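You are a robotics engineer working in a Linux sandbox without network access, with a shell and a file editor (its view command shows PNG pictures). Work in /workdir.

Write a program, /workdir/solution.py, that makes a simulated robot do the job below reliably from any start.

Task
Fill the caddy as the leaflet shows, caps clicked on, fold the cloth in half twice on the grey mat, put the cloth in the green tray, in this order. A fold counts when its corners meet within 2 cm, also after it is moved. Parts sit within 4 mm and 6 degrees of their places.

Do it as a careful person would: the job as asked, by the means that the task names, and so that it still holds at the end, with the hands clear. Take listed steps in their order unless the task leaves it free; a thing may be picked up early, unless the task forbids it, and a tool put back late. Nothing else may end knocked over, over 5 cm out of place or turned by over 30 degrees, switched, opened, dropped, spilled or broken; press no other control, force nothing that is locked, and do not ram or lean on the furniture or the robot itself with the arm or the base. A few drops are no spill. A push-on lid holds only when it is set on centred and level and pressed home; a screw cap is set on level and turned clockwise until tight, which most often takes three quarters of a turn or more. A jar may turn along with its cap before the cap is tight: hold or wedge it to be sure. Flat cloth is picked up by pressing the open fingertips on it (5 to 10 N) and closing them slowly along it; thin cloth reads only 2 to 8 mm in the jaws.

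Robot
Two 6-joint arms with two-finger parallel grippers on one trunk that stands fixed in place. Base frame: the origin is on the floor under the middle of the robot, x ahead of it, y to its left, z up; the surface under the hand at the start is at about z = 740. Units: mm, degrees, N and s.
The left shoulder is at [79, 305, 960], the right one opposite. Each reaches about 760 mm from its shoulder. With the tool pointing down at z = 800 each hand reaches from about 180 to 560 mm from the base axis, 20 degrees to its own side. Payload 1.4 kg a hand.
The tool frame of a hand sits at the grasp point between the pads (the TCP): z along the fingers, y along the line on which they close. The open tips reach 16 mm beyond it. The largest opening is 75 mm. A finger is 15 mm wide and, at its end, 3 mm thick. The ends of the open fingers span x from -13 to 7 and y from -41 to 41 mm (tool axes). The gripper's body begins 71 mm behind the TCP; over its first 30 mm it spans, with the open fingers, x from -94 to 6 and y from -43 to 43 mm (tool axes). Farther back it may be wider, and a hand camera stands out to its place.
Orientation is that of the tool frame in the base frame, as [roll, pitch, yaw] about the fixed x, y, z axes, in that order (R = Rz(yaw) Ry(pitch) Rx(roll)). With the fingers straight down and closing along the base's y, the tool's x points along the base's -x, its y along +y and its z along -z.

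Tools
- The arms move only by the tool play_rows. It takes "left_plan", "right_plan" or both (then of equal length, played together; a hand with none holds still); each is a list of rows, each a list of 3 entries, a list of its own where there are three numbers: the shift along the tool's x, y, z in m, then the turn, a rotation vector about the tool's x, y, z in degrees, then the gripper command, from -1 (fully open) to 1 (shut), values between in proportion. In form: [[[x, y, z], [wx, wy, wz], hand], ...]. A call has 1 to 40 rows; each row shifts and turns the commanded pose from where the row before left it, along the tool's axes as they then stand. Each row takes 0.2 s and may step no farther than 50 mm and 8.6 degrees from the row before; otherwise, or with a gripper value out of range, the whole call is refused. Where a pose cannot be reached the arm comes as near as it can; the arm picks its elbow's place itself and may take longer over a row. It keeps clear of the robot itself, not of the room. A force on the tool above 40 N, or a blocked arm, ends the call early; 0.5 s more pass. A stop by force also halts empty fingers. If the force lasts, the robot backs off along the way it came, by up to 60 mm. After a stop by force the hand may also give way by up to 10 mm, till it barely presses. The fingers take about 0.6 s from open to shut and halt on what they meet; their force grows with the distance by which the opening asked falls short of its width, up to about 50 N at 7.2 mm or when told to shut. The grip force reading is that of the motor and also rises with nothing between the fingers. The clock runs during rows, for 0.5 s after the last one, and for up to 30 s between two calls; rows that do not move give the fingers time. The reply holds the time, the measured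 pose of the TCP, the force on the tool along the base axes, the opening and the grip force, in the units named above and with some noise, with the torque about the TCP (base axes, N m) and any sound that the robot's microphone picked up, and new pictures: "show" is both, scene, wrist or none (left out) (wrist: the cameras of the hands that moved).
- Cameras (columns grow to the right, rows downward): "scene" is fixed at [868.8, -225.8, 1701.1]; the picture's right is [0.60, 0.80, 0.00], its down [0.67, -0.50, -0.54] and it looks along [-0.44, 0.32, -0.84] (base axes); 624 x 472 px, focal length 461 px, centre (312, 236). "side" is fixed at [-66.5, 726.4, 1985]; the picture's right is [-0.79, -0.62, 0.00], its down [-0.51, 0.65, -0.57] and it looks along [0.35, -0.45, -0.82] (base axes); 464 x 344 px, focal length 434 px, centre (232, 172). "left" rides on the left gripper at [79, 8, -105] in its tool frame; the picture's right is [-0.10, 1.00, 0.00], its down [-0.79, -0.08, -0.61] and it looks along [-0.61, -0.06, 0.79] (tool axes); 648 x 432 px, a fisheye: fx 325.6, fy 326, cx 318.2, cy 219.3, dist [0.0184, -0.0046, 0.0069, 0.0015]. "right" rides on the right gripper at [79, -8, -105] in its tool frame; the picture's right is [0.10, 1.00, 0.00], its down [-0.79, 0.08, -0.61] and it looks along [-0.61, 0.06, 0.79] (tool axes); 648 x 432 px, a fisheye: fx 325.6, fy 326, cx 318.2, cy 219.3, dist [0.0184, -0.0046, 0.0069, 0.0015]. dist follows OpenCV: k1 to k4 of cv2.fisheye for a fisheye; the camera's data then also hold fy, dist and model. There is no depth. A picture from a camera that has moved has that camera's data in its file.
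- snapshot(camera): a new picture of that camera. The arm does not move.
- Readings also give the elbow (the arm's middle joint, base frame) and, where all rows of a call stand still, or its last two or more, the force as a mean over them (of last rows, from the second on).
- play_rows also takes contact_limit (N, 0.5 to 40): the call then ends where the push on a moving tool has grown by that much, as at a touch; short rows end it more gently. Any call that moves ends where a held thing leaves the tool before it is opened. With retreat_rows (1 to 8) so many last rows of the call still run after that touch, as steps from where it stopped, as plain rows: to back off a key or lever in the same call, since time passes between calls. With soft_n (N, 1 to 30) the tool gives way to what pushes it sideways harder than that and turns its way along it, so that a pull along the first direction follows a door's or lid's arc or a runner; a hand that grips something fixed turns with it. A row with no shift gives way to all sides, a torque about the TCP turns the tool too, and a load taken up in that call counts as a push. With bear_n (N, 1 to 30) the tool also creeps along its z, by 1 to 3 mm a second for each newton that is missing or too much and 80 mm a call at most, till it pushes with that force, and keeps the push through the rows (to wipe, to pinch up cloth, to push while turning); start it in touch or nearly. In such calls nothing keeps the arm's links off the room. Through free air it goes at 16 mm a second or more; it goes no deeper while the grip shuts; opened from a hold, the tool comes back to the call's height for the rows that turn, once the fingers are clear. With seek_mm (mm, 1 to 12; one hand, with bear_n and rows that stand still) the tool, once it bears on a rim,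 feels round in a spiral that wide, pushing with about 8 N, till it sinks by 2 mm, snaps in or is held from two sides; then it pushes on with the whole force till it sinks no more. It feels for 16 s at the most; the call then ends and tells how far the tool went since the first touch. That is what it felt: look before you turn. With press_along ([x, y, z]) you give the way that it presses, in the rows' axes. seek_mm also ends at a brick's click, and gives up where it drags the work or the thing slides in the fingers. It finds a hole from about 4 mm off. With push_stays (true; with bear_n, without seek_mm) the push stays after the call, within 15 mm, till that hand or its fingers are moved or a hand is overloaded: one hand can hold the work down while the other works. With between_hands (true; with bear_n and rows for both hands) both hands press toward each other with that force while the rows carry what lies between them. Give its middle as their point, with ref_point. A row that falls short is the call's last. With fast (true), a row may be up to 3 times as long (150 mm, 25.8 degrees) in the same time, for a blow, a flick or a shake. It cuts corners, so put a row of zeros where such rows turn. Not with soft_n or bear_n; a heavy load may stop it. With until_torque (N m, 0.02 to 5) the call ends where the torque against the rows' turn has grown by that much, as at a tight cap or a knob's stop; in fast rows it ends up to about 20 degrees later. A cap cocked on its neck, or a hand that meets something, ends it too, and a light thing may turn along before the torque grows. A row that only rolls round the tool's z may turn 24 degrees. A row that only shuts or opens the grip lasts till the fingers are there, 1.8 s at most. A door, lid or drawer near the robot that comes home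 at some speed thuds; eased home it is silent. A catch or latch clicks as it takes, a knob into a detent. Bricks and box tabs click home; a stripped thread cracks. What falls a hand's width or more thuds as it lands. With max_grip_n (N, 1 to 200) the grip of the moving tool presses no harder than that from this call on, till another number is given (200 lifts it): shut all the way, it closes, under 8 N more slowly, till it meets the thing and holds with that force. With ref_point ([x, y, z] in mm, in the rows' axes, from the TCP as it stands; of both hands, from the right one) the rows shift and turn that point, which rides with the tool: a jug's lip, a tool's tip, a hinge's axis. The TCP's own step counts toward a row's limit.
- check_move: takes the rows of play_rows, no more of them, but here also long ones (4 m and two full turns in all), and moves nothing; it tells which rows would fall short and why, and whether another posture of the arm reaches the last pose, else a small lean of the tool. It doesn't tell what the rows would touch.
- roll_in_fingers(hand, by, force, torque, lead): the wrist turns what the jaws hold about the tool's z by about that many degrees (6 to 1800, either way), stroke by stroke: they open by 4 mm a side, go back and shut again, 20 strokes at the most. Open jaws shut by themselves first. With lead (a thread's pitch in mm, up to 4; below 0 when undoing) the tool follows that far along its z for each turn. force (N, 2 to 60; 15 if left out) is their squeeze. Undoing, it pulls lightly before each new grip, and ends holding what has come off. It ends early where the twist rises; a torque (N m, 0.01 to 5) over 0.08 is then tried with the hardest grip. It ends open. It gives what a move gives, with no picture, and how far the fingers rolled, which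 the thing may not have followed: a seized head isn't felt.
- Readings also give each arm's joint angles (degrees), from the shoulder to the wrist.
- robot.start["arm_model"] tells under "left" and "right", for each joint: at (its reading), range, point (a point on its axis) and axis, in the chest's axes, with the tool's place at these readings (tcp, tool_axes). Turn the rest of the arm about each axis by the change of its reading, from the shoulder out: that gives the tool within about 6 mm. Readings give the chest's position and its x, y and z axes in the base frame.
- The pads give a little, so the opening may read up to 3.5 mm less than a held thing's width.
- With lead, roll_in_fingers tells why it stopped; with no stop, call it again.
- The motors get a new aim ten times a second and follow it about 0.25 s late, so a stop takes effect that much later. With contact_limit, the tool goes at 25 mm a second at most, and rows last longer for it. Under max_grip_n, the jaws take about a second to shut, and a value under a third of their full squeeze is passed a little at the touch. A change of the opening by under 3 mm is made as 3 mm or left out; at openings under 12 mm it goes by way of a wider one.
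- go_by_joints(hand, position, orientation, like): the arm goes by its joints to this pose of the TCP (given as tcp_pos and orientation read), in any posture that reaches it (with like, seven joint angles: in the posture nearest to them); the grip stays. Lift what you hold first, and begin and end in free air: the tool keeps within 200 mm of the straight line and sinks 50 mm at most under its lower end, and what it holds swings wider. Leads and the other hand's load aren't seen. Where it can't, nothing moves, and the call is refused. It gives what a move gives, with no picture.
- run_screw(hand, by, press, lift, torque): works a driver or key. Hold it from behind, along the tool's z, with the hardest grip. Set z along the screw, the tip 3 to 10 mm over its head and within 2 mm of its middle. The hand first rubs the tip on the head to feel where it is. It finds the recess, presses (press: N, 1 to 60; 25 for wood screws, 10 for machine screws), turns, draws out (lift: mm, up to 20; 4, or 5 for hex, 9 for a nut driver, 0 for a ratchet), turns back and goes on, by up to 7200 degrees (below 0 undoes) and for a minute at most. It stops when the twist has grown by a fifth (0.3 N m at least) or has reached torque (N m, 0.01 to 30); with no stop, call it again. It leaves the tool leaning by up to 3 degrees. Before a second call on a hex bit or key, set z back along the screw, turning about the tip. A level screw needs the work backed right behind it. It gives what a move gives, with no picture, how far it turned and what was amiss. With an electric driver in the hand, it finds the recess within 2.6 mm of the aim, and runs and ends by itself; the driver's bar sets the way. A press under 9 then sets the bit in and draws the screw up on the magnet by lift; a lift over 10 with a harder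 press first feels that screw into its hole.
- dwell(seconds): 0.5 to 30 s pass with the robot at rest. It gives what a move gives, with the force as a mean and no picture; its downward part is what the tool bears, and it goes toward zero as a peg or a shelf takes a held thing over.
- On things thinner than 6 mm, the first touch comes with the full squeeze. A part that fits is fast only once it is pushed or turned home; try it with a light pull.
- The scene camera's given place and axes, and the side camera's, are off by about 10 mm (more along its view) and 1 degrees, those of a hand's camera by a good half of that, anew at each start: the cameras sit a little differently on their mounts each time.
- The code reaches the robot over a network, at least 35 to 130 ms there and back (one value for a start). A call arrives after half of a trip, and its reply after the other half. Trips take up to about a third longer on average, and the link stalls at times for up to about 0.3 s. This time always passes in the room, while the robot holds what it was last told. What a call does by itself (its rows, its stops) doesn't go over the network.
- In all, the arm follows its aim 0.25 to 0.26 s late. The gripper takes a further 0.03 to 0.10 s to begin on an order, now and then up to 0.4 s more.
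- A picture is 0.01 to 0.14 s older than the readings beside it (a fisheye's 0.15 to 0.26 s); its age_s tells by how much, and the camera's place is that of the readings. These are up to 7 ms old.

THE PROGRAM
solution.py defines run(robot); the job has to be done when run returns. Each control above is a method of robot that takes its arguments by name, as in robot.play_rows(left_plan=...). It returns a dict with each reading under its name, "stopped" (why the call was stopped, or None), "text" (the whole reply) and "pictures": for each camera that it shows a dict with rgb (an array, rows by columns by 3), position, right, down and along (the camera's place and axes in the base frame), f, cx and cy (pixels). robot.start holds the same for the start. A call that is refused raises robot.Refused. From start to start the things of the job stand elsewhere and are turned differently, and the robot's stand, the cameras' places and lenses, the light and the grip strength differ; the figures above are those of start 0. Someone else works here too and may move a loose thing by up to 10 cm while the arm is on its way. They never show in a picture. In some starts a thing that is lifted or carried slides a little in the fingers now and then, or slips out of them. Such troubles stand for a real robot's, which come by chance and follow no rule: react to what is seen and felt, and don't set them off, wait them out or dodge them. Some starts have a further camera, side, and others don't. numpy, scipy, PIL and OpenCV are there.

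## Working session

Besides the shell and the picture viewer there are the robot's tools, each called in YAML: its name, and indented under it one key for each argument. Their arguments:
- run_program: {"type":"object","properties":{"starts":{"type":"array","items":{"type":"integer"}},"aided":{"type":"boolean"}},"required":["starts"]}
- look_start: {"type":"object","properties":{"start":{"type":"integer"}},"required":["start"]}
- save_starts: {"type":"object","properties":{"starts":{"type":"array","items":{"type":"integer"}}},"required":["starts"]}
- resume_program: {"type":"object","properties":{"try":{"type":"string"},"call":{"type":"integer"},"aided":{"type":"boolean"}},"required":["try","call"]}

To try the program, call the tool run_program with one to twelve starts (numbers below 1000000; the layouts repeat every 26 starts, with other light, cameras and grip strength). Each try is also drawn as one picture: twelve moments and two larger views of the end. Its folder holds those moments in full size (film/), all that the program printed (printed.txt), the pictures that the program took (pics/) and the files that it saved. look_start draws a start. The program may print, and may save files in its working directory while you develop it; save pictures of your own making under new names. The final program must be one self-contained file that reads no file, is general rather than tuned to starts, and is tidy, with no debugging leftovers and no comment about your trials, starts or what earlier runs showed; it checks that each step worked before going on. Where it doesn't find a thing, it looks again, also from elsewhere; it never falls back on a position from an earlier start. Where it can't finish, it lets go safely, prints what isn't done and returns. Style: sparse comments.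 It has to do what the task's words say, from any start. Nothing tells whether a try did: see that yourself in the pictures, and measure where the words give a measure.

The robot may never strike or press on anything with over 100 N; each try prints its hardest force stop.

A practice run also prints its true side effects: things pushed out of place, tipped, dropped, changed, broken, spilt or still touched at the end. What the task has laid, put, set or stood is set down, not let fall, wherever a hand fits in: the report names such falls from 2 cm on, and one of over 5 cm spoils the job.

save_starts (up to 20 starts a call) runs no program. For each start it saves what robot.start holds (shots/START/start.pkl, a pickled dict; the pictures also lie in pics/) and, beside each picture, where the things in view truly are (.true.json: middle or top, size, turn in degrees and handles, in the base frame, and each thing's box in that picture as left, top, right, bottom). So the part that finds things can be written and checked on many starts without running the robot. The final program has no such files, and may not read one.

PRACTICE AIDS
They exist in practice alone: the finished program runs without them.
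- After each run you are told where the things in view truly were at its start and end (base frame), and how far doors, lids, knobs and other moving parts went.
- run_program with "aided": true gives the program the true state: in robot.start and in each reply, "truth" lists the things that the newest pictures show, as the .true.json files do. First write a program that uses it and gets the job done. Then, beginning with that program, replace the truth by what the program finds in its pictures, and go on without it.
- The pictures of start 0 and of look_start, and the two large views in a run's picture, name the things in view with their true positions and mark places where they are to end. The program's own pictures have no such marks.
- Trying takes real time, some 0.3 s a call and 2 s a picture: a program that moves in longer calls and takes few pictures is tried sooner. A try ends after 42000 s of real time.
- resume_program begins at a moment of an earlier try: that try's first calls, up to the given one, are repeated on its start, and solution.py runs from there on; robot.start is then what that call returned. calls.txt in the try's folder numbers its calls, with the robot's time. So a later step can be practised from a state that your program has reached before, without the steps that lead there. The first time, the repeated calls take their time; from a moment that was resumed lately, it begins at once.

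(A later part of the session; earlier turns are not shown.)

```bash
cd /workdir && cat > /tmp/e.py <<'E'
from ed import *
block('src/m_cloth.py', "    def holding(", "    def pick(", '''    def holding(self, arm, spot, way, pitch=0., also=(), lean=0.):
        """The pose that brings the held cloth to a spot."""
        pose = lambda shifts: self.posture(arm, spot, way, arm.facing, range(-60, 61, 3), pitch, 10, shifts, range(-40, 41, 10), False, lean=lean)
        with suppress(Stuck):
            return pose(also)
        return pose(())

''')
block('src/m_cloth.py', "    def unroll(", "    def take_corners", '''    def unroll(self, hinges, layers):
        """Sets the held pleats down, each at a spot and facing a way; the front finger lets go, and the rear one combs and presses them flat.

        Rubbing a tip back and forth on the soft pack bends its crease the other way, so that it stays down."""
        low, wide = 4 + 3 * layers, 42
        tools = {arm: self.holding(arm, spot + low * UP, way, also=[48 * way], lean=K('lean', 6)) for arm, (spot, way) in hinges.items()}
        rears = {arm: TIP - [0, np.copysign(wide / 2, tools[arm].R[:, 1] @ way), 0] for arm, (_, way) in hinges.items()}

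        def poses(short, *ups):
            return {arm: [(tools[arm] * Pose(TIP - rears[arm])).shifted(max(norm(self.insets[arm]) - short, 0) * way + up * UP) for up in ups]
                    for arm, (_, way) in hinges.items()}

        self.carry({arm: [tool] for arm, tool in tools.items()}, free=False)
        for arm, tool in tools.items():
            self.settle(arm, (tool * Pose(TIP)).p, TIP, 1.5, 2)
        self.tell('laid%.0f' % slant(tool)); self.rear('laid', hinges)  # dev
        self.carry(poses(np.inf, 1), 6, wide)
        self.rear('open', hinges)  # dev
        for short, rub in K('combs', ((17, 9), (8, 9))) if layers > 1 else ((12, 0),):
            self.carry(poses(short, 1, 1, 1 - low), 5, free=False)
            self.play({arm: np.linspace(arm.order, self.bearing_on(arm, -K('iron', 1.5) * UP, rears[arm]), 4)[1:] for arm in hinges})
            self.rear('iron', hinges)  # dev
            starts = {arm: self.tip(arm) for arm in hinges}
            for on in (-rub, rub / 4):
                self.drag({arm: starts[arm] + on * way for arm, (_, way) in hinges.items()})
            self.rear('rub', hinges) if rub else 0  # dev
            self.carry(poses(short, 3, 3), 5, free=False)
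        self.carry(poses(short, 38), 12, free=False)
        self.rear('up', hinges, layers > 1)  # dev

''')
block('src/m_cloth.py', "    def site(", "    def far_corners", '''    def site(self):
        """Where the cloth's far edge is to lie, and the arm that then best reaches both its ends."""
        options = []
        for arm, x, y, yaw in product(self.arms, (15, -10, -32), (-8, 7, 22), (0, -10, 10)):
            edge = self.mat * flat(x, y, 0, yaw)
            left, right = edge.carry(np.array([[0, SIDE / 2, 0], [0, -SIDE / 2, 0]]))
            tilt = lambda arm, spot, yaw, facing, *leans: slant(self.posture(arm, spot, edge.R @ heading(yaw), facing, *leans, width=60, twists=(-15, 0, 15)))
            cost = .2 * ((x - 10) ** 2 + (y - 7) ** 2) + 3 * yaw ** 2 + 4 * max(440 - min(left[0], right[0]), 0) ** 2
            with suppress(Stuck):
                if all(cost < option[0] for option in options):
                    tilts = np.array([tilt(self.left, left + 20 * heading(60), 45, -1), 2.5 * tilt(arm, left, -135, 1, [0]), tilt(arm, right, -45, 1)])
                    options.append((cost + tilts @ tilts, edge, arm))
        return min(options, key=lambda option: option[0], default=(0, self.mat, self.left))[1:]

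''')
sub('src/m_cloth.py', "(self.mat.inv() * goal).p[:2], self.peeler.side)", "(self.mat.inv() * goal).p[:2], round(bearing(goal.R[:, 0])), self.peeler.side)")
sub('src/l_pinch.py', "        self.glide(arm, tool.shifted(12 * UP))\n", "        self.carry({arm: [tool.shifted(12 * UP)]}, 20)\n")
sub('src/l_pinch.py', """        return self.posture(arm, spot, way, facing, [np.degrees((inner - outer) / width)], width=width, also=[40 * UP, way * width / 2]), width
""", """        tool = self.posture(arm, spot, way, facing, [np.degrees((inner - outer) / width)], width=width, also=[40 * UP, way * width / 2])
        return tool.shifted(level(tool.R[:, 0], 0) * np.clip(15 * tool.R[2, 0], -4.5, 4.5)), width
""")
E
PYTHONPATH=. python3 /tmp/e.py; ./var.sh none "[dict()]" dbg cdbg cgo; time bash reach.sh; cut -c1-150 tmp/reach.txt | sed 's/ ov[0-9]*//g'
```

```text
5
0 [-10 22] 0 left 27 fold_again STUCK the cloth is out of reach ['fold_again', 'unroll', 'carry'] ('left', array([461., -52., 752]), -40, 1)
1 [-32 -8] 10 right 36 fold_again STUCK the cloth is out of reach ['fold_again', 'unroll', 'carry'] ('right', array([ 557., -378., 752]), -30, 1)
2 [-10 22] 0 left 27 fold_again STUCK the cloth is out of reach ['fold_again', 'unroll', 'carry'] ('left', array([ 463., -102., 752]), -40, 1)
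3 [-10 -8] 0 left 27 fold_again STUCK the cloth is out of reach ['fold_again', 'unroll', 'carry'] ('left', array([ 463., -133., 752]), -40, 1)
4 [-10 22] 0 left 27 fold_again STUCK the cloth is out of reach ['fold_again', 'unroll', 'carry'] ('left', array([462., -52., 752]), -40, 1)
6 [15 22] 0 left 27 fold_again STUCK the cloth is out of reach ['fold_again', 'unroll', 'carry'] ('left', array([ 438., -103., 752]), -40, 1)
7 [-32 22] 0 left 27 fold_again STUCK the cloth is out of reach ['fold_again', 'unroll', 'carry'] ('left', array([ 442., -153., 752]), -40, 1)
8 [-10 22] 0 left 27 fold_again STUCK the cloth is out of reach ['fold_again', 'unroll', 'carry'] ('left', array([463., -52., 752]), -40, 1)
9 [-10 22] 0 left 27 fold_again STUCK the cloth is out of reach ['fold_again', 'unroll', 'carry'] ('left', array([ 463., -102., 752]), -40, 1)
10 [-10 7] 0 left 27 fold_again STUCK the cloth is out of reach ['fold_again', 'unroll', 'carry'] ('left', array([ 463., -117., 752]), -40, 1)
11 [-10 7] 0 left 27 fold_again STUCK the cloth is out of reach ['fold_again', 'unroll', 'carry'] ('left', array([ 463., -117., 752]), -40, 1)
12 [-32 22] 0 left 27 fold_again STUCK the cloth is out of reach ['fold_again', 'unroll', 'carry'] ('left', array([490., -1., 752]), -40, 1)
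13 [-10 7] 0 left 27 fold_again STUCK the cloth is out of reach ['fold_again', 'unroll', 'carry'] ('left', array([462., -68., 752]), -40, 1)
14 [-32 22] 0 left 27 fold_again STUCK the cloth is out of reach ['fold_again', 'unroll', 'carry'] ('left', array([ 442., -153., 752]), -40, 1)
15 [-32 22] 0 left 27 fold_again STUCK the cloth is out of reach ['fold_again', 'unroll', 'carry'] ('left', array([ 442., -153., 752]), -40, 1)
17 [-32 7] 0 left 27 fold_again STUCK the cloth is out of reach ['fold_again', 'unroll', 'carry'] ('left', array([ 442., -168., 752]), -40, 1)
18 [-32 22] 10 left 27 ov11 ov3gain 51 tray 24 -6 -> -14 drape skew -16 42 ov16 ov17 tray 29 -14 -> -6 stow 45 
19 [-10 22] 0 left 27 fold_again STUCK the cloth is out of reach ['fold_again', 'unroll', 'carry'] ('left', array([ 463., -102., 752]), -40, 1)
20 [15 22] 0 left 27 fold_again STUCK the cloth is out of reach ['fold_again', 'unroll', 'carry'] ('left', array([ 439., -153., 752]), -40, 1)
21 [-32 22] 0 left 27 fold_again STUCK the cloth is out of reach ['fold_again', 'unroll', 'carry'] ('left', array([ 442., -153., 752]), -40, 1)
22 [-32 7] 10 right 27 fold_again STUCK the cloth is out of reach ['fold_again', 'unroll', 'carry'] ('right', array([ 507., -206., 752]), -30, 1)
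25 [-32 -8] 0 left 27 fold_again STUCK the cloth is out of reach ['fold_again', 'unroll', 'carry'] ('left', array([ 441., -183., 752]), -40, 1)
0 [-10 22] 0 left 27 fold_again STUCK the cloth is out of reach ['fold_again', 'unroll', 'carry'] ('left', array([461., -52., 752]), -40, 1)
1 [-32 -8] 10 right 36 fold_again STUCK the cloth is out of reach ['fold_again', 'unroll', 'carry'] ('right', array([ 557., -378., 752]), -30, 1)
2 [-10 22] 0 left 27 fold_again STUCK the cloth is out of reach ['fold_again', 'unroll', 'carry'] ('left', array([ 463., -102., 752]), -40, 1)
3 [-10 -8] 0 left 27 fold_again STUCK the cloth is out of reach ['fold_again', 'unroll', 'carry'] ('left', array([ 463., -133., 752]), -40, 1)
4 [-10 22] 0 left 27 fold_again STUCK the cloth is out of reach ['fold_again', 'unroll', 'carry'] ('left', array([462., -52., 752]), -40, 1)
5 [-10 -8] 0 right 27gain 23 tray 0 5 -> -8 drape skew -2 36 tray 0 -8 -> 5 stow 45 
6 [15 22] 0 left 27 fold_again STUCK the cloth is out of reach ['fold_again', 'unroll', 'carry'] ('left', array([ 438., -103., 752]), -40, 1)
7 [-32 22] 0 left 27 fold_again STUCK the cloth is out of reach ['fold_again', 'unroll', 'carry'] ('left', array([ 442., -153., 752]), -40, 1)
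8 [-10 22] 0 left 27 fold_again STUCK the cloth is out of reach ['fold_again', 'unroll', 'carry'] ('left', array([463., -52., 752]), -40, 1)
9 [-10 22] 0 left 27 fold_again STUCK the cloth is out of reach ['fold_again', 'unroll', 'carry'] ('left', array([ 463., -102., 752]), -40, 1)
10 [-10 7] 0 left 27 fold_again STUCK the cloth is out of reach ['fold_again', 'unroll', 'carry'] ('left', array([ 463., -117., 752]), -40, 1)
11 [-10 7] 0 left 27 fold_again STUCK the cloth is out of reach ['fold_again', 'unroll', 'carry'] ('left', array([ 463., -117., 752]), -40, 1)
12 [-32 22] 0 left 27 fold_again STUCK the cloth is out of reach ['fold_again', 'unroll', 'carry'] ('left', array([490., -1., 752]), -40, 1)
13 [-10 7] 0 left 27 fold_again STUCK the cloth is out of reach ['fold_again', 'unroll', 'carry'] ('left', array([462., -68., 752]), -40, 1)
14 [-32 22] 0 left 27 fold_again STUCK the cloth is out of reach ['fold_again', 'unroll', 'carry'] ('left', array([ 442., -153., 752]), -40, 1)
15 [-32 22] 0 left 27 fold_again STUCK the cloth is out of reach ['fold_again', 'unroll', 'carry'] ('left', array([ 442., -153., 752]), -40, 1)
16 [15 -8] 0 right 27gain 23 tray 12 13 -> -9 drape skew -2 42 tray 0 -9 -> 13 stow 45 
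17 [-32 7] 0 left 27 fold_again STUCK the cloth is out of reach ['fold_again', 'unroll', 'carry'] ('left', array([ 442., -168., 752]), -40, 1)
18 [-32 22] 10 left 27gain 51 tray 24 -6 -> -14 drape skew -16 42 tray 29 -14 -> -6 stow 45 
19 [-10 22] 0 left 27 fold_again STUCK the cloth is out of reach ['fold_again', 'unroll', 'carry'] ('left', array([ 463., -102., 752]), -40, 1)
20 [15 22] 0 left 27 fold_again STUCK the cloth is out of reach ['fold_again', 'unroll', 'carry'] ('left', array([ 439., -153., 752]), -40, 1)
21 [-32 22] 0 left 27 fold_again STUCK the cloth is out of reach ['fold_again', 'unroll', 'carry'] ('left', array([ 442., -153., 752]), -40, 1)
22 [-32 7] 10 right 27 fold_again STUCK the cloth is out of reach ['fold_again', 'unroll', 'carry'] ('right', array([ 507., -206., 752]), -30, 1)
23 [-10 -8] 10 right 27gain 23 tray 0 -8 -> -14 drape skew -4 42 tray 0 -14 -> -8 stow 45 
24 [15 -8] 0 right 27gain 23 tray 3 -15 -> -9 drape skew -2 42 tray 3 -9 -> -15 stow 45 
25 [-32 -8] 0 left 27 fold_again STUCK the cloth is out of reach ['fold_again', 'unroll', 'carry'] ('left', array([ 441., -183., 752]), -40, 1)
real	2m9.518s
user	4m1.774s
sys	0m9.741s
```

```bash
cd /workdir && grep -n "def turn_of" -A6 src/a_kin.py; grep -n "def toward" -A6 src/a_kin.py; sed -i 's/grep -E "STUCK|Error|^(1|18) " tmp\/reach.txt | cut -c1-220/grep -E "STUCK|Error" tmp\/reach.txt | head -4 | cut -c1-200/' reach.sh
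```

```text
54:def turn_of(R):
55-    return Rotation.from_matrix(R).as_rotvec(degrees=True)
56-
57-
58-def aim(azimuth, pitch=0., lean=0.):
59-    """Tool axes: fingers down, swung forward by pitch and sideways by lean, facing azimuth."""
60-    return rot(2, azimuth) @ rot(0, lean) @ rot(1, -pitch) @ np.diag([-1., 1., -1.])
```

```bash
cd /workdir && cp solution.py /tmp/sol.bak && sed -i "s/^                if not len(good):\n                    raise/X/" solution.py && python3 - <<'E'
s=open('solution.py').read()
s=s.replace("""                if not len(good):
                    raise Stuck('the cloth is out of reach')""","""                if not len(good):
                    print(path.round(), goal.p, last[arm].p, self.insets); raise Stuck('the cloth is out of reach')""")
open('solution.py','w').write(s)
E
python3 t34.py "{}" "[3]" | cut -c1-300; cp /tmp/sol.bak solution.py; grep -n "Q_LOW =\|Q_HIGH =\|Q_LOW," src/a_kin.py
```

```text
3        site [-10.  -8.] 0 left ov6 ov1 ov4 ov3once tilt 27 gap 30 | [[nan nan nan nan nan nan]
 [nan nan nan nan nan nan]] [ 499.8 -160.8  777.9] [ 499.8 -160.8  777.9] {<x.Arm object at 0x7f4be3441be0>: array([-32.6, -32.4,   0. ]), <x.Arm object at 0x7f4be34f8a50>: array([18.7, 26.8,  0. ])}
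fold_again STUCK the cloth is out of reach ['fold_again', 'unroll', 'carry'] ('left', array([ 463., -133.,  752.]), -40, 1)
14:Q_LOW = np.array([-148., -88., 2., -88., -88., -118.])
15:Q_HIGH = np.array([148., 118., 175., 88., 88., 118.])
```

```bash
cd /workdir && PYTHONPATH=. python3 -c "
from ed import *
sub('src/m_cloth.py','also=[48 * way]','also=[(norm(self.insets[arm]) + 6 + 4 * layers) * way]')"; ./var.sh none "[dict()]" dbg cdbg cgo; bash reach.sh; cut -c1-150 tmp/reach.txt | sed -E 's/ ov[0-9]*//g; s/tray.*skew/sk/; s/ tray.*//' | paste -sd'|'
```

```text
26
0 [-10 22] 0 left 27gain 27 drape skew -7 42stow 45 |1 [-32 -8] 10 right 36gain 23 sk -30 42|2 [-10 22] 0 left 27gain 30 sk -4 39|3 [-10 -8] 0 left 27gain 36 sk -1 42|4 [-10 22] 0 left 27gain 27 sk -4 36|5 [-10 -8] 0 right 27gain 23 sk -2 36|6 [15 22] 0 left 27gain 27 sk -4 39|7 [-32 22] 0 left 27gain 36 sk -4 33|8 [-10 22] 0 left 27gain 27 sk -4 36|9 [-10 22] 0 left 27gain 30 sk -4 39|10 [-10 7] 0 left 27gain 33 sk -3 39|11 [-10 7] 0 left 27gain 33 sk -3 39|12 [-32 22] 0 left 27gain 27 sk -6 45|13 [-10 7] 0 left 27gain 27 sk -3 36|14 [-32 22] 0 left 27gain 36 sk -3 39|15 [-32 22] 0 left 27gain 36 sk -3 39|16 [15 -8] 0 right 27gain 23 sk -2 42|17 [-32 7] 0 left 27gain 39 sk -3 39|18 [-32 22] 10 left 27gain 54 sk -16 42|19 [-10 22] 0 left 27gain 30 sk -4 39|20 [15 22] 0 left 27gain 35 sk -4 39|21 [-32 22] 0 left 27gain 36 sk -3 39|22 [-32 7] 10 right 27gain 30 sk -9 39|23 [-10 -8] 10 right 27gain 23 sk -4 42|24 [15 -8] 0 right 27gain 23 sk -2 42|25 [-32 -8] 0 left 27gain 42 sk -1 36
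```

```bash
cd /workdir && PYTHONPATH=. python3 -c "
from ed import *
sub('src/m_cloth.py','(15, -10, -32), (-8, 7, 22)','(15, 0, -15, -30), (-8, 7, 22)')
sub('src/m_cloth.py','cost = .2 * ((x - 10) ** 2 + (y - 7) ** 2) + 3 * yaw ** 2 + 4 * max(440 - min(left[0], right[0]), 0) ** 2','cost = (x / 6) ** 4 + .3 * (y - 7) ** 2 + 2 * yaw ** 2 + 4 * max(445 - min(left[0], right[0]), 0) ** 2 + .7 * max(right[0] - 520, 0) ** 2')"; ./var.sh none "[dict()]" dbg cdbg cgo; python3 t34.py "{}" "[1,18,22,23,25,17,3,20]" | sed -E 's/  +/ /g; s/ ov[0-9]*//g; s/tray.*skew/sk/; s/ tray.*//';  ./var.sh none "[dict()]" dbg cdbg cgo
```

```text
1 site [-30. -8.] 10 rightonce tilt 36 gap 30 |gain tilt 23 gap 30 | sk -31 tilt 42
18 site [-30. 22.] 0 leftonce tilt 27 gap 30 |gain tilt 52 gap 30 | sk -13 tilt 42
22 site [-30. -8.] 10 rightonce tilt 27 gap 30 |gain tilt 24 gap 30 | sk -9 tilt 39
23 site [-15. -8.] 10 rightonce tilt 27 gap 30 |gain tilt 23 gap 30 | sk -4 tilt 39
25 site [-15. -8.] 0 leftonce tilt 27 gap 30 |gain tilt 45 gap 30 | sk -1 tilt 42
17 site [-15. 7.] 0 leftonce tilt 27 gap 30 |gain tilt 42 gap 30 | sk -4 tilt 39
3 site [-15. -8.] 0 leftonce tilt 27 gap 30 |gain tilt 36 gap 30 | sk -1 tilt 42
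20 site [15. 22.] 0 leftonce tilt 27 gap 30 |gain tilt 35 gap 30 | sk -4 tilt 39
```

```bash
cd /workdir && PYTHONPATH=. python3 -c "
from ed import *
sub('src/m_cloth.py',\"K('in2', 0)\",\"K('in2', -1)\")
sub('src/m_cloth.py',\"K('close1', 9)\",\"K('close1', 7)\")
sub('dev/cgo.py','b.mat.p[1] + 275','b.mat.p[1] + 275 or S == \"5\"')"; ./var.sh none "[dict()]" dbg cdbg cgo
```

```text
(no output)
```

run_program:
  starts: [0,1,3,4,5,14,15,18,20,22,23,24]
  aided: true

```text
start 0: the program ran to its end; ended at 628 s after 314 calls; force stops 0; side effects: none; picture: runs/151_start0/film.png
truly, at the start (base frame, mm): marker caddy middle [598.0, 318.0, 764.0], turned 62.0 degrees; black marker middle [373.0, 447.0, 755.0], turned -90.0 degrees; blue marker middle [373.0, 535.0, 755.0], turned -90.0 degrees; red marker middle [373.0, 405.0, 755.0], turned -90.0 degrees; green marker middle [373.0, 491.0, 755.0], turned -90.0 degrees; board eraser middle [590.0, 507.0, 755.0], turned 161.0 degrees; board spray bottle middle [312.0, 299.0, 798.0], turned 27.0 degrees; black marker cap middle [473.0, 379.0, 750.0], turned 96.0 degrees; blue marker cap middle [448.0, 322.0, 750.0], turned 25.0 degrees; red marker cap middle [458.0, 271.0, 750.0], turned -10.0 degrees; green marker cap middle [359.0, 366.0, 750.0], turned -173.0 degrees; cloth middle [445.0, 37.0, 744.0], its own corners [[273.0, 169.0, 741.0], [312.0, -134.0, 743.0], [617.0, -90.0, 743.0], [580.0, 196.0, 743.0]], 99% lying open; grey mat top [484.0, 45.0, 742.0], turned -90.0 degrees; tray top [589.0, -276.0, 744.0], turned -92.0 degrees
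truly, at the end (base frame, mm): marker caddy middle [598.0, 318.0, 764.0], turned 62.0 degrees; black marker middle [373.0, 447.0, 755.0], turned -90.0 degrees; blue marker middle [373.0, 535.0, 755.0], turned -90.0 degrees; red marker middle [373.0, 405.0, 755.0], turned -90.0 degrees; green marker middle [373.0, 491.0, 755.0], turned -90.0 degrees; board eraser middle [590.0, 507.0, 755.0], turned 161.0 degrees; board spray bottle middle [643.0, 362.0, 805.0], turned -66.0 degrees; black marker cap middle [473.0, 379.0, 750.0], turned 96.0 degrees; blue marker cap middle [448.0, 322.0, 750.0], turned 25.0 degrees; red marker cap middle [458.0, 271.0, 750.0], turned -10.0 degrees; green marker cap middle [359.0, 366.0, 750.0], turned -173.0 degrees; cloth middle [587.0, -296.0, 751.0], its own corners [[670.0, -347.0, 745.0], [657.0, -357.0, 754.0], [660.0, -354.0, 754.0], [662.0, -357.0, 758.0]], 25% lying open; grey mat top [484.0, 45.0, 742.0], turned -90.0 degrees; tray top [580.0, -282.0, 744.0], turned -94.0 degrees
calls 314 real 893

start 1: the program ran to its end; ended at 642 s after 332 calls; force stops 0; side effects: none; picture: runs/151_start1/film.png
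truly, at the start (base frame, mm): marker caddy middle [689.0, 77.0, 763.0], turned -174.0 degrees; black marker middle [473.0, 147.0, 755.0], turned -90.0 degrees; blue marker middle [473.0, 235.0, 755.0], turned -90.0 degrees; red marker middle [473.0, 105.0, 755.0], turned -90.0 degrees; green marker middle [473.0, 191.0, 755.0], turned -90.0 degrees; board eraser middle [657.0, 225.0, 755.0], turned -103.0 degrees; board spray bottle middle [375.0, -120.0, 798.0], turned -109.0 degrees; black marker cap middle [454.0, 25.0, 750.0], turned 161.0 degrees; blue marker cap middle [392.0, -14.0, 750.0], turned -91.0 degrees; red marker cap middle [631.0, -65.0, 752.0], turned -139.0 degrees; green marker cap middle [362.0, 231.0, 750.0], turned 118.0 degrees; cloth middle [613.0, -254.0, 744.0], its own corners [[433.0, -133.0, 743.0], [491.0, -433.0, 743.0], [792.0, -370.0, 741.0], [738.0, -86.0, 743.0]], 99% lying open; grey mat top [584.0, -255.0, 742.0], turned -90.0 degrees; tray top [654.0, -588.0, 744.0], turned -84.0 degrees
truly, at the end (base frame, mm): marker caddy middle [689.0, 77.0, 763.0], turned -174.0 degrees; black marker middle [473.0, 147.0, 755.0], turned -90.0 degrees; blue marker middle [473.0, 235.0, 755.0], turned -90.0 degrees; red marker middle [473.0, 105.0, 755.0], turned -90.0 degrees; green marker middle [473.0, 191.0, 755.0], turned -90.0 degrees; board eraser middle [657.0, 225.0, 755.0], turned -103.0 degrees; board spray bottle middle [627.0, 92.0, 804.0], turned -64.0 degrees; black marker cap middle [454.0, 25.0, 750.0], turned 161.0 degrees; blue marker cap middle [392.0, -14.0, 750.0], turned -91.0 degrees; red marker cap middle [553.0, -67.0, 752.0], turned -166.0 degrees; green marker cap middle [362.0, 231.0, 750.0], turned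 118.0 degrees; cloth middle [630.0, -559.0, 762.0], its own corners [[685.0, -687.0, 756.0], [603.0, -601.0, 745.0], [616.0, -601.0, 745.0], [673.0, -689.0, 750.0]], 29% lying open; grey mat top [584.0, -255.0, 742.0], turned -90.0 degrees; tray top [632.0, -592.0, 744.0], turned -104.0 degrees
calls 332 real 980

start 3: the program ran to its end; ended at 439 s after 201 calls; force stops 0; side effects: none; picture: runs/151_start3/film.png
truly, at the start (base frame, mm): marker caddy middle [557.0, 248.0, 763.0], turned -171.0 degrees; black marker middle [373.0, 397.0, 755.0], turned -90.0 degrees; blue marker middle [373.0, 485.0, 755.0], turned -90.0 degrees; red marker middle [373.0, 355.0, 755.0], turned -90.0 degrees; green marker middle [373.0, 441.0, 755.0], turned -90.0 degrees; board eraser middle [669.0, 444.0, 755.0], turned 115.0 degrees; board spray bottle middle [512.0, 400.0, 798.0], turned -144.0 degrees; black marker cap middle [531.0, 483.0, 750.0], turned 92.0 degrees; blue marker cap middle [363.0, 272.0, 750.0], turned -70.0 degrees; red marker cap middle [464.0, 522.0, 750.0], turned -166.0 degrees; green marker cap middle [273.0, 469.0, 750.0], turned 80.0 degrees; cloth middle [473.0, -29.0, 744.0], its own corners [[293.0, 92.0, 743.0], [351.0, -208.0, 743.0], [652.0, -145.0, 743.0], [598.0, 139.0, 743.0]], 99% lying open; grey mat top [484.0, -5.0, 742.0], turned -90.0 degrees; tray top [680.0, -327.0, 744.0], turned -90.0 degrees
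truly, at the end (base frame, mm): marker caddy middle [557.0, 248.0, 763.0], turned -171.0 degrees; black marker middle [373.0, 397.0, 755.0], turned -90.0 degrees; blue marker middle [373.0, 485.0, 755.0], turned -90.0 degrees; red marker middle [373.0, 355.0, 755.0], turned -90.0 degrees; green marker middle [373.0, 441.0, 755.0], turned -90.0 degrees; board eraser middle [669.0, 444.0, 755.0], turned 115.0 degrees; board spray bottle middle [512.0, 400.0, 798.0], turned -144.0 degrees; black marker cap middle [531.0, 483.0, 750.0], turned 92.0 degrees; blue marker cap middle [363.0, 272.0, 750.0], turned -70.0 degrees; red marker cap middle [464.0, 522.0, 750.0], turned -166.0 degrees; green marker cap middle [273.0, 469.0, 750.0], turned 80.0 degrees; cloth middle [681.0, -342.0, 748.0], its own corners [[753.0, -412.0, 751.0], [753.0, -414.0, 750.0], [751.0, -412.0, 745.0], [754.0, -411.0, 753.0]], 27% lying open; grey mat top [484.0, -5.0, 742.0], turned -90.0 degrees; tray top [674.0, -332.0, 744.0], turned -91.0 degrees
calls 201 real 707

start 4: the program ran to its end; ended at 591 s after 263 calls; force stops 0; side effects: none; picture: runs/151_start4/film.png
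truly, at the start (base frame, mm): marker caddy middle [601.0, 348.0, 763.0], turned 131.0 degrees; black marker middle [373.0, 447.0, 755.0], turned -90.0 degrees; blue marker middle [373.0, 535.0, 755.0], turned -90.0 degrees; red marker middle [373.0, 405.0, 755.0], turned -90.0 degrees; green marker middle [373.0, 491.0, 755.0], turned -90.0 degrees; board eraser middle [580.0, 525.0, 755.0], turned 60.0 degrees; board spray bottle middle [388.0, 284.0, 798.0], turned -156.0 degrees; black marker cap middle [320.0, 331.0, 750.0], turned -85.0 degrees; blue marker cap middle [431.0, 357.0, 750.0], turned -128.0 degrees; red marker cap middle [476.0, 251.0, 751.0], turned 85.0 degrees; green marker cap middle [487.0, 554.0, 750.0], turned 136.0 degrees; cloth middle [511.0, 55.0, 744.0], its own corners [[341.0, 189.0, 743.0], [376.0, -115.0, 743.0], [681.0, -74.0, 743.0], [648.0, 213.0, 743.0]], 99% lying open; grey mat top [484.0, 45.0, 742.0], turned -90.0 degrees; tray top [662.0, -274.0, 744.0], turned -88.0 degrees
truly, at the end (base frame, mm): marker caddy middle [601.0, 348.0, 763.0], turned 131.0 degrees; black marker middle [373.0, 447.0, 755.0], turned -90.0 degrees; blue marker middle [373.0, 535.0, 755.0], turned -90.0 degrees; red marker middle [373.0, 405.0, 755.0], turned -90.0 degrees; green marker middle [373.0, 491.0, 755.0], turned -90.0 degrees; board eraser middle [580.0, 525.0, 755.0], turned 60.0 degrees; board spray bottle middle [576.0, 407.0, 804.0], turned -81.0 degrees; black marker cap middle [320.0, 331.0, 750.0], turned -85.0 degrees; blue marker cap middle [431.0, 357.0, 750.0], turned -128.0 degrees; red marker cap middle [476.0, 251.0, 751.0], turned 85.0 degrees; green marker cap middle [487.0, 554.0, 750.0], turned 136.0 degrees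; cloth middle [654.0, -296.0, 751.0], its own corners [[735.0, -367.0, 774.0], [717.0, -363.0, 764.0], [714.0, -365.0, 753.0], [723.0, -349.0, 760.0]], 26% lying open; grey mat top [484.0, 45.0, 742.0], turned -90.0 degrees; tray top [640.0, -280.0, 744.0], turned -90.0 degrees
calls 263 real 864

start 5: the program ran to its end; ended at 526 s after 272 calls; force stops 0; side effects: none; picture: runs/151_start5/film.png
truly, at the start (base frame, mm): marker caddy middle [531.0, 163.0, 764.0], turned -99.0 degrees; black marker middle [323.0, 297.0, 755.0], turned -90.0 degrees; blue marker middle [323.0, 385.0, 755.0], turned -90.0 degrees; red marker middle [323.0, 255.0, 755.0], turned -90.0 degrees; green marker middle [323.0, 341.0, 755.0], turned -90.0 degrees; board eraser middle [517.0, 336.0, 755.0], turned -20.0 degrees; board spray bottle middle [419.0, 202.0, 798.0], turned -156.0 degrees; black marker cap middle [343.0, 101.0, 751.0], turned 99.0 degrees; blue marker cap middle [231.0, 158.0, 750.0], turned -84.0 degrees; red marker cap middle [426.0, 338.0, 750.0], turned -93.0 degrees; green marker cap middle [353.0, 176.0, 750.0], turned -27.0 degrees; cloth middle [416.0, -91.0, 744.0], its own corners [[245.0, 42.0, 743.0], [282.0, -262.0, 743.0], [587.0, -219.0, 743.0], [552.0, 67.0, 746.0]], 99% lying open; grey mat top [434.0, -105.0, 742.0], turned -90.0 degrees; tray top [625.0, -400.0, 744.0], turned -85.0 degrees
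truly, at the end (base frame, mm): marker caddy middle [531.0, 163.0, 764.0], turned -99.0 degrees; black marker middle [323.0, 297.0, 755.0], turned -90.0 degrees; blue marker middle [323.0, 385.0, 755.0], turned -90.0 degrees; red marker middle [323.0, 255.0, 755.0], turned -90.0 degrees; green marker middle [323.0, 341.0, 755.0], turned -90.0 degrees; board eraser middle [517.0, 336.0, 755.0], turned -20.0 degrees; board spray bottle middle [500.0, 108.0, 806.0], turned -163.0 degrees; black marker cap middle [343.0, 101.0, 751.0], turned 99.0 degrees; blue marker cap middle [231.0, 158.0, 750.0], turned -84.0 degrees; red marker cap middle [426.0, 338.0, 750.0], turned -93.0 degrees; green marker cap middle [353.0, 176.0, 750.0], turned -27.0 degrees; cloth middle [623.0, -420.0, 748.0], its own corners [[701.0, -484.0, 752.0], [701.0, -486.0, 751.0], [700.0, -484.0, 745.0], [702.0, -482.0, 753.0]], 26% lying open; grey mat top [434.0, -105.0, 742.0], turned -90.0 degrees; tray top [618.0, -410.0, 744.0], turned -87.0 degrees
calls 272 real 765

start 14: the program ran to its end; ended at 457 s after 213 calls; force stops 0; side effects: none; picture: runs/151_start14/film.png
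truly, at the start (base frame, mm): marker caddy middle [522.0, 297.0, 763.0], turned -86.0 degrees; black marker middle [373.0, 347.0, 755.0], turned -90.0 degrees; blue marker middle [373.0, 435.0, 755.0], turned -90.0 degrees; red marker middle [373.0, 305.0, 755.0], turned -90.0 degrees; green marker middle [373.0, 391.0, 755.0], turned -90.0 degrees; board eraser middle [652.0, 215.0, 755.0], turned -85.0 degrees; board spray bottle middle [535.0, 440.0, 798.0], turned 80.0 degrees; black marker cap middle [367.0, 246.0, 750.0], turned -37.0 degrees; blue marker cap middle [290.0, 194.0, 750.0], turned 41.0 degrees; red marker cap middle [377.0, 160.0, 750.0], turned 153.0 degrees; green marker cap middle [428.0, 218.0, 750.0], turned -153.0 degrees; cloth middle [520.0, -78.0, 744.0], its own corners [[362.0, 70.0, 743.0], [370.0, -235.0, 743.0], [678.0, -221.0, 743.0], [671.0, 67.0, 743.0]], 99% lying open; grey mat top [484.0, -55.0, 742.0], turned -90.0 degrees; tray top [715.0, -398.0, 744.0], turned -92.0 degrees
truly, at the end (base frame, mm): marker caddy middle [522.0, 297.0, 763.0], turned -86.0 degrees; black marker middle [373.0, 347.0, 755.0], turned -90.0 degrees; blue marker middle [373.0, 435.0, 755.0], turned -90.0 degrees; red marker middle [373.0, 305.0, 755.0], turned -90.0 degrees; green marker middle [373.0, 391.0, 755.0], turned -90.0 degrees; board eraser middle [652.0, 215.0, 755.0], turned -85.0 degrees; board spray bottle middle [535.0, 440.0, 798.0], turned 80.0 degrees; black marker cap middle [367.0, 246.0, 750.0], turned -37.0 degrees; blue marker cap middle [290.0, 194.0, 750.0], turned 41.0 degrees; red marker cap middle [377.0, 160.0, 750.0], turned 153.0 degrees; green marker cap middle [428.0, 218.0, 750.0], turned -153.0 degrees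; cloth middle [694.0, -401.0, 750.0], its own corners [[768.0, -469.0, 748.0], [768.0, -464.0, 747.0], [764.0, -474.0, 745.0], [765.0, -471.0, 749.0]], 25% lying open; grey mat top [484.0, -55.0, 742.0], turned -90.0 degrees; tray top [689.0, -394.0, 744.0], turned -92.0 degrees
calls 213 real 711

start 15: the program ran to its end; ended at 445 s after 209 calls; force stops 0; side effects: none; picture: runs/151_start15/film.png
truly, at the start (base frame, mm): marker caddy middle [584.0, 212.0, 764.0], turned 44.0 degrees; black marker middle [373.0, 347.0, 755.0], turned -90.0 degrees; blue marker middle [373.0, 435.0, 755.0], turned -90.0 degrees; red marker middle [373.0, 305.0, 755.0], turned -90.0 degrees; green marker middle [373.0, 391.0, 755.0], turned -90.0 degrees; board eraser middle [639.0, 396.0, 755.0], turned -171.0 degrees; board spray bottle middle [513.0, 364.0, 798.0], turned -111.0 degrees; black marker cap middle [440.0, 250.0, 750.0], turned 77.0 degrees; blue marker cap middle [390.0, 174.0, 750.0], turned -156.0 degrees; red marker cap middle [291.0, 245.0, 750.0], turned 103.0 degrees; green marker cap middle [272.0, 350.0, 750.0], turned 65.0 degrees; cloth middle [450.0, -87.0, 744.0], its own corners [[284.0, 52.0, 743.0], [309.0, -252.0, 743.0], [616.0, -221.0, 743.0], [592.0, 67.0, 743.0]], 99% lying open; grey mat top [484.0, -55.0, 742.0], turned -90.0 degrees; tray top [641.0, -386.0, 744.0], turned -89.0 degrees
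truly, at the end (base frame, mm): marker caddy middle [584.0, 212.0, 764.0], turned 44.0 degrees; black marker middle [373.0, 347.0, 755.0], turned -90.0 degrees; blue marker middle [373.0, 435.0, 755.0], turned -90.0 degrees; red marker middle [373.0, 305.0, 755.0], turned -90.0 degrees; green marker middle [373.0, 391.0, 755.0], turned -90.0 degrees; board eraser middle [639.0, 396.0, 755.0], turned -171.0 degrees; board spray bottle middle [513.0, 364.0, 798.0], turned -111.0 degrees; black marker cap middle [440.0, 250.0, 750.0], turned 77.0 degrees; blue marker cap middle [390.0, 174.0, 750.0], turned -156.0 degrees; red marker cap middle [291.0, 245.0, 750.0], turned 103.0 degrees; green marker cap middle [272.0, 350.0, 750.0], turned 65.0 degrees; cloth middle [640.0, -404.0, 750.0], its own corners [[705.0, -489.0, 766.0], [709.0, -463.0, 749.0], [712.0, -469.0, 748.0], [707.0, -477.0, 761.0]], 26% lying open; grey mat top [484.0, -55.0, 742.0], turned -90.0 degrees; tray top [634.0, -391.0, 744.0], turned -90.0 degrees
calls 209 real 755

start 18: the program ran to its end; ended at 674 s after 327 calls; force stops 0; side effects: none; picture: runs/151_start18/film.png
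truly, at the start (base frame, mm): marker caddy middle [691.0, 256.0, 763.0], turned 2.0 degrees; black marker middle [473.0, 397.0, 755.0], turned -90.0 degrees; blue marker middle [473.0, 485.0, 755.0], turned -90.0 degrees; red marker middle [473.0, 355.0, 755.0], turned -90.0 degrees; green marker middle [473.0, 441.0, 755.0], turned -90.0 degrees; board eraser middle [718.0, 420.0, 755.0], turned 51.0 degrees; board spray bottle middle [516.0, 222.0, 798.0], turned 91.0 degrees; black marker cap middle [392.0, 222.0, 750.0], turned -145.0 degrees; blue marker cap middle [440.0, 222.0, 750.0], turned -79.0 degrees; red marker cap middle [358.0, 466.0, 750.0], turned -42.0 degrees; green marker cap middle [533.0, 302.0, 750.0], turned -52.0 degrees; cloth middle [584.0, -5.0, 744.0], its own corners [[413.0, 127.0, 743.0], [450.0, -176.0, 743.0], [755.0, -132.0, 743.0], [720.0, 153.0, 743.0]], 99% lying open; grey mat top [584.0, -5.0, 742.0], turned -90.0 degrees; tray top [759.0, -339.0, 744.0], turned -96.0 degrees
truly, at the end (base frame, mm): marker caddy middle [691.0, 256.0, 763.0], turned 2.0 degrees; black marker middle [473.0, 397.0, 755.0], turned -90.0 degrees; blue marker middle [473.0, 485.0, 755.0], turned -90.0 degrees; red marker middle [473.0, 355.0, 755.0], turned -90.0 degrees; green marker middle [473.0, 441.0, 755.0], turned -90.0 degrees; board eraser middle [718.0, 420.0, 755.0], turned 51.0 degrees; board spray bottle middle [754.0, 237.0, 804.0], turned 89.0 degrees; black marker cap middle [392.0, 222.0, 750.0], turned -145.0 degrees; blue marker cap middle [440.0, 222.0, 750.0], turned -79.0 degrees; red marker cap middle [358.0, 466.0, 750.0], turned -42.0 degrees; green marker cap middle [533.0, 302.0, 750.0], turned -52.0 degrees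; cloth middle [749.0, -353.0, 751.0], its own corners [[807.0, -441.0, 749.0], [802.0, -437.0, 749.0], [777.0, -433.0, 745.0], [811.0, -428.0, 756.0]], 25% lying open; grey mat top [584.0, -5.0, 742.0], turned -90.0 degrees; tray top [737.0, -346.0, 744.0], turned -96.0 degrees
calls 327 real 1033

start 20: the program ran to its end; ended at 197 s after 99 calls; force stops 0; side effects: wb cloth is still touched; picture: runs/151_start20/film.png
truly, at the start (base frame, mm): marker caddy middle [478.0, 255.0, 763.0], turned -85.0 degrees; black marker middle [323.0, 347.0, 755.0], turned -90.0 degrees; blue marker middle [323.0, 435.0, 755.0], turned -90.0 degrees; red marker middle [323.0, 305.0, 755.0], turned -90.0 degrees; green marker middle [323.0, 391.0, 755.0], turned -90.0 degrees; board eraser middle [468.0, 405.0, 755.0], turned 8.0 degrees; board spray bottle middle [364.0, 215.0, 798.0], turned -176.0 degrees; black marker cap middle [289.0, 151.0, 750.0], turned 169.0 degrees; blue marker cap middle [383.0, 150.0, 750.0], turned 16.0 degrees; red marker cap middle [564.0, 329.0, 750.0], turned -90.0 degrees; green marker cap middle [579.0, 263.0, 750.0], turned -129.0 degrees; cloth middle [396.0, -65.0, 744.0], its own corners [[214.0, 51.0, 741.0], [278.0, -247.0, 743.0], [578.0, -176.0, 743.0], [517.0, 106.0, 743.0]], 99% lying open; grey mat top [434.0, -55.0, 742.0], turned -90.0 degrees; tray top [592.0, -380.0, 744.0], turned -102.0 degrees
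truly, at the end (base frame, mm): marker caddy middle [478.0, 255.0, 763.0], turned -85.0 degrees; black marker middle [323.0, 347.0, 755.0], turned -90.0 degrees; blue marker middle [323.0, 435.0, 755.0], turned -90.0 degrees; red marker middle [323.0, 305.0, 755.0], turned -90.0 degrees; green marker middle [323.0, 391.0, 755.0], turned -90.0 degrees; board eraser middle [468.0, 405.0, 755.0], turned 8.0 degrees; board spray bottle middle [463.0, 194.0, 804.0], turned 167.0 degrees; black marker cap middle [289.0, 151.0, 750.0], turned 169.0 degrees; blue marker cap middle [383.0, 150.0, 750.0], turned 16.0 degrees; red marker cap middle [564.0, 329.0, 750.0], turned -90.0 degrees; green marker cap middle [579.0, 263.0, 750.0], turned -129.0 degrees; cloth middle [366.0, -75.0, 749.0], its own corners [[403.0, 73.0, 775.0], [395.0, -214.0, 764.0], [444.0, -231.0, 743.0], [459.0, 76.0, 743.0]], 54% lying open; grey mat top [434.0, -55.0, 742.0], turned -90.0 degrees; tray top [592.0, -380.0, 744.0], turned -102.0 degrees; green tray middle [592.0, -380.0, 755.0], turned -102.0 degrees; blue charging module middle [509.0, -540.0, 762.0], turned -87.0 degrees
calls 99 real 320

start 22: the program ran to its end; ended at 424 s after 192 calls; force stops 0; side effects: none; picture: runs/151_start22/film.png
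truly, at the start (base frame, mm): marker caddy middle [589.0, 200.0, 763.0], turned -90.0 degrees; black marker middle [423.0, 297.0, 755.0], turned -90.0 degrees; blue marker middle [423.0, 385.0, 755.0], turned -90.0 degrees; red marker middle [423.0, 255.0, 755.0], turned -90.0 degrees; green marker middle [423.0, 341.0, 755.0], turned -90.0 degrees; board eraser middle [595.0, 369.0, 755.0], turned -155.0 degrees; board spray bottle middle [480.0, 180.0, 798.0], turned -35.0 degrees; black marker cap middle [350.0, 95.0, 750.0], turned 29.0 degrees; blue marker cap middle [322.0, 309.0, 750.0], turned 0.0 degrees; red marker cap middle [674.0, 239.0, 750.0], turned 13.0 degrees; green marker cap middle [475.0, 123.0, 750.0], turned -176.0 degrees; cloth middle [582.0, -85.0, 744.0], its own corners [[408.0, 44.0, 743.0], [451.0, -259.0, 743.0], [755.0, -209.0, 741.0], [715.0, 77.0, 743.0]], 99% lying open; grey mat top [534.0, -105.0, 742.0], turned -90.0 degrees; tray top [609.0, -443.0, 744.0], turned -91.0 degrees
truly, at the end (base frame, mm): marker caddy middle [589.0, 200.0, 763.0], turned -90.0 degrees; black marker middle [423.0, 297.0, 755.0], turned -90.0 degrees; blue marker middle [423.0, 385.0, 755.0], turned -90.0 degrees; red marker middle [423.0, 255.0, 755.0], turned -90.0 degrees; green marker middle [423.0, 341.0, 755.0], turned -90.0 degrees; board eraser middle [595.0, 369.0, 755.0], turned -155.0 degrees; board spray bottle middle [480.0, 180.0, 798.0], turned -35.0 degrees; black marker cap middle [350.0, 95.0, 750.0], turned 29.0 degrees; blue marker cap middle [322.0, 309.0, 750.0], turned 0.0 degrees; red marker cap middle [674.0, 239.0, 750.0], turned 13.0 degrees; green marker cap middle [475.0, 123.0, 750.0], turned -176.0 degrees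; cloth middle [628.0, -461.0, 749.0], its own corners [[705.0, -536.0, 747.0], [685.0, -538.0, 754.0], [682.0, -534.0, 745.0], [696.0, -538.0, 756.0]], 27% lying open; grey mat top [534.0, -105.0, 742.0], turned -90.0 degrees; tray top [609.0, -443.0, 744.0], turned -91.0 degrees
calls 192 real 713

start 23: the program ran to its end; ended at 603 s after 295 calls; force stops 0; side effects: none; picture: runs/151_start23/film.png
truly, at the start (base frame, mm): marker caddy middle [540.0, 184.0, 763.0], turned -91.0 degrees; black marker middle [373.0, 297.0, 755.0], turned -90.0 degrees; blue marker middle [373.0, 385.0, 755.0], turned -90.0 degrees; red marker middle [373.0, 255.0, 755.0], turned -90.0 degrees; green marker middle [373.0, 341.0, 755.0], turned -90.0 degrees; board eraser middle [633.0, 368.0, 755.0], turned -149.0 degrees; board spray bottle middle [518.0, 320.0, 798.0], turned -155.0 degrees; black marker cap middle [306.0, 106.0, 750.0], turned 169.0 degrees; blue marker cap middle [408.0, 153.0, 750.0], turned 133.0 degrees; red marker cap middle [688.0, 108.0, 750.0], turned 177.0 degrees; green marker cap middle [425.0, 99.0, 750.0], turned -174.0 degrees; cloth middle [439.0, -120.0, 744.0], its own corners [[269.0, 13.0, 741.0], [304.0, -290.0, 743.0], [609.0, -248.0, 743.0], [576.0, 38.0, 743.0]], 99% lying open; grey mat top [484.0, -105.0, 742.0], turned -90.0 degrees; tray top [595.0, -416.0, 744.0], turned -98.0 degrees
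truly, at the end (base frame, mm): marker caddy middle [540.0, 184.0, 763.0], turned -91.0 degrees; black marker middle [373.0, 297.0, 755.0], turned -90.0 degrees; blue marker middle [373.0, 385.0, 755.0], turned -90.0 degrees; red marker middle [373.0, 255.0, 755.0], turned -90.0 degrees; green marker middle [373.0, 341.0, 755.0], turned -90.0 degrees; board eraser middle [633.0, 368.0, 755.0], turned -149.0 degrees; board spray bottle middle [518.0, 320.0, 798.0], turned -155.0 degrees; black marker cap middle [306.0, 106.0, 750.0], turned 169.0 degrees; blue marker cap middle [408.0, 153.0, 750.0], turned 133.0 degrees; red marker cap middle [688.0, 108.0, 750.0], turned 177.0 degrees; green marker cap middle [425.0, 99.0, 750.0], turned -174.0 degrees; cloth middle [459.0, -212.0, 759.0], its own corners [[538.0, -270.0, 764.0], [524.0, -261.0, 755.0], [518.0, -270.0, 763.0], [536.0, -253.0, 754.0]], 20% lying open; grey mat top [484.0, -105.0, 742.0], turned -90.0 degrees; tray top [581.0, -420.0, 744.0], turned -97.0 degrees; green tray middle [581.0, -420.0, 755.0], turned -97.0 degrees; blue charging module middle [559.0, -590.0, 762.0], turned -87.0 degrees
calls 295 real 1058

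start 24: the program ran to its end; ended at 438 s after 211 calls; force stops 0; side effects: none; picture: runs/151_start24/film.png
truly, at the start (base frame, mm): marker caddy middle [494.0, 211.0, 763.0], turned -103.0 degrees; black marker middle [323.0, 297.0, 755.0], turned -90.0 degrees; blue marker middle [323.0, 385.0, 755.0], turned -90.0 degrees; red marker middle [323.0, 255.0, 755.0], turned -90.0 degrees; green marker middle [323.0, 341.0, 755.0], turned -90.0 degrees; board eraser middle [544.0, 371.0, 755.0], turned -23.0 degrees; board spray bottle middle [612.0, 156.0, 798.0], turned 4.0 degrees; black marker cap middle [314.0, 115.0, 750.0], turned 28.0 degrees; blue marker cap middle [235.0, 128.0, 750.0], turned -21.0 degrees; red marker cap middle [294.0, 151.0, 750.0], turned -113.0 degrees; green marker cap middle [276.0, 432.0, 750.0], turned -65.0 degrees; cloth middle [481.0, -129.0, 744.0], its own corners [[315.0, 10.0, 743.0], [340.0, -294.0, 743.0], [647.0, -263.0, 741.0], [623.0, 24.0, 743.0]], 99% lying open; grey mat top [434.0, -105.0, 742.0], turned -90.0 degrees; tray top [644.0, -424.0, 744.0], turned -105.0 degrees
truly, at the end (base frame, mm): marker caddy middle [494.0, 211.0, 763.0], turned -103.0 degrees; black marker middle [323.0, 297.0, 755.0], turned -90.0 degrees; blue marker middle [323.0, 385.0, 755.0], turned -90.0 degrees; red marker middle [323.0, 255.0, 755.0], turned -90.0 degrees; green marker middle [323.0, 341.0, 755.0], turned -90.0 degrees; board eraser middle [544.0, 371.0, 755.0], turned -23.0 degrees; board spray bottle middle [462.0, 158.0, 804.0], turned -120.0 degrees; black marker cap middle [314.0, 115.0, 750.0], turned 28.0 degrees; blue marker cap middle [235.0, 128.0, 750.0], turned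 -21.0 degrees; red marker cap middle [294.0, 151.0, 750.0], turned -113.0 degrees; green marker cap middle [276.0, 432.0, 750.0], turned -65.0 degrees; cloth middle [639.0, -443.0, 748.0], its own corners [[691.0, -529.0, 754.0], [692.0, -529.0, 752.0], [691.0, -527.0, 745.0], [693.0, -526.0, 754.0]], 27% lying open; grey mat top [434.0, -105.0, 742.0], turned -90.0 degrees; tray top [634.0, -426.0, 744.0], turned -106.0 degrees
calls 211 real 722
```

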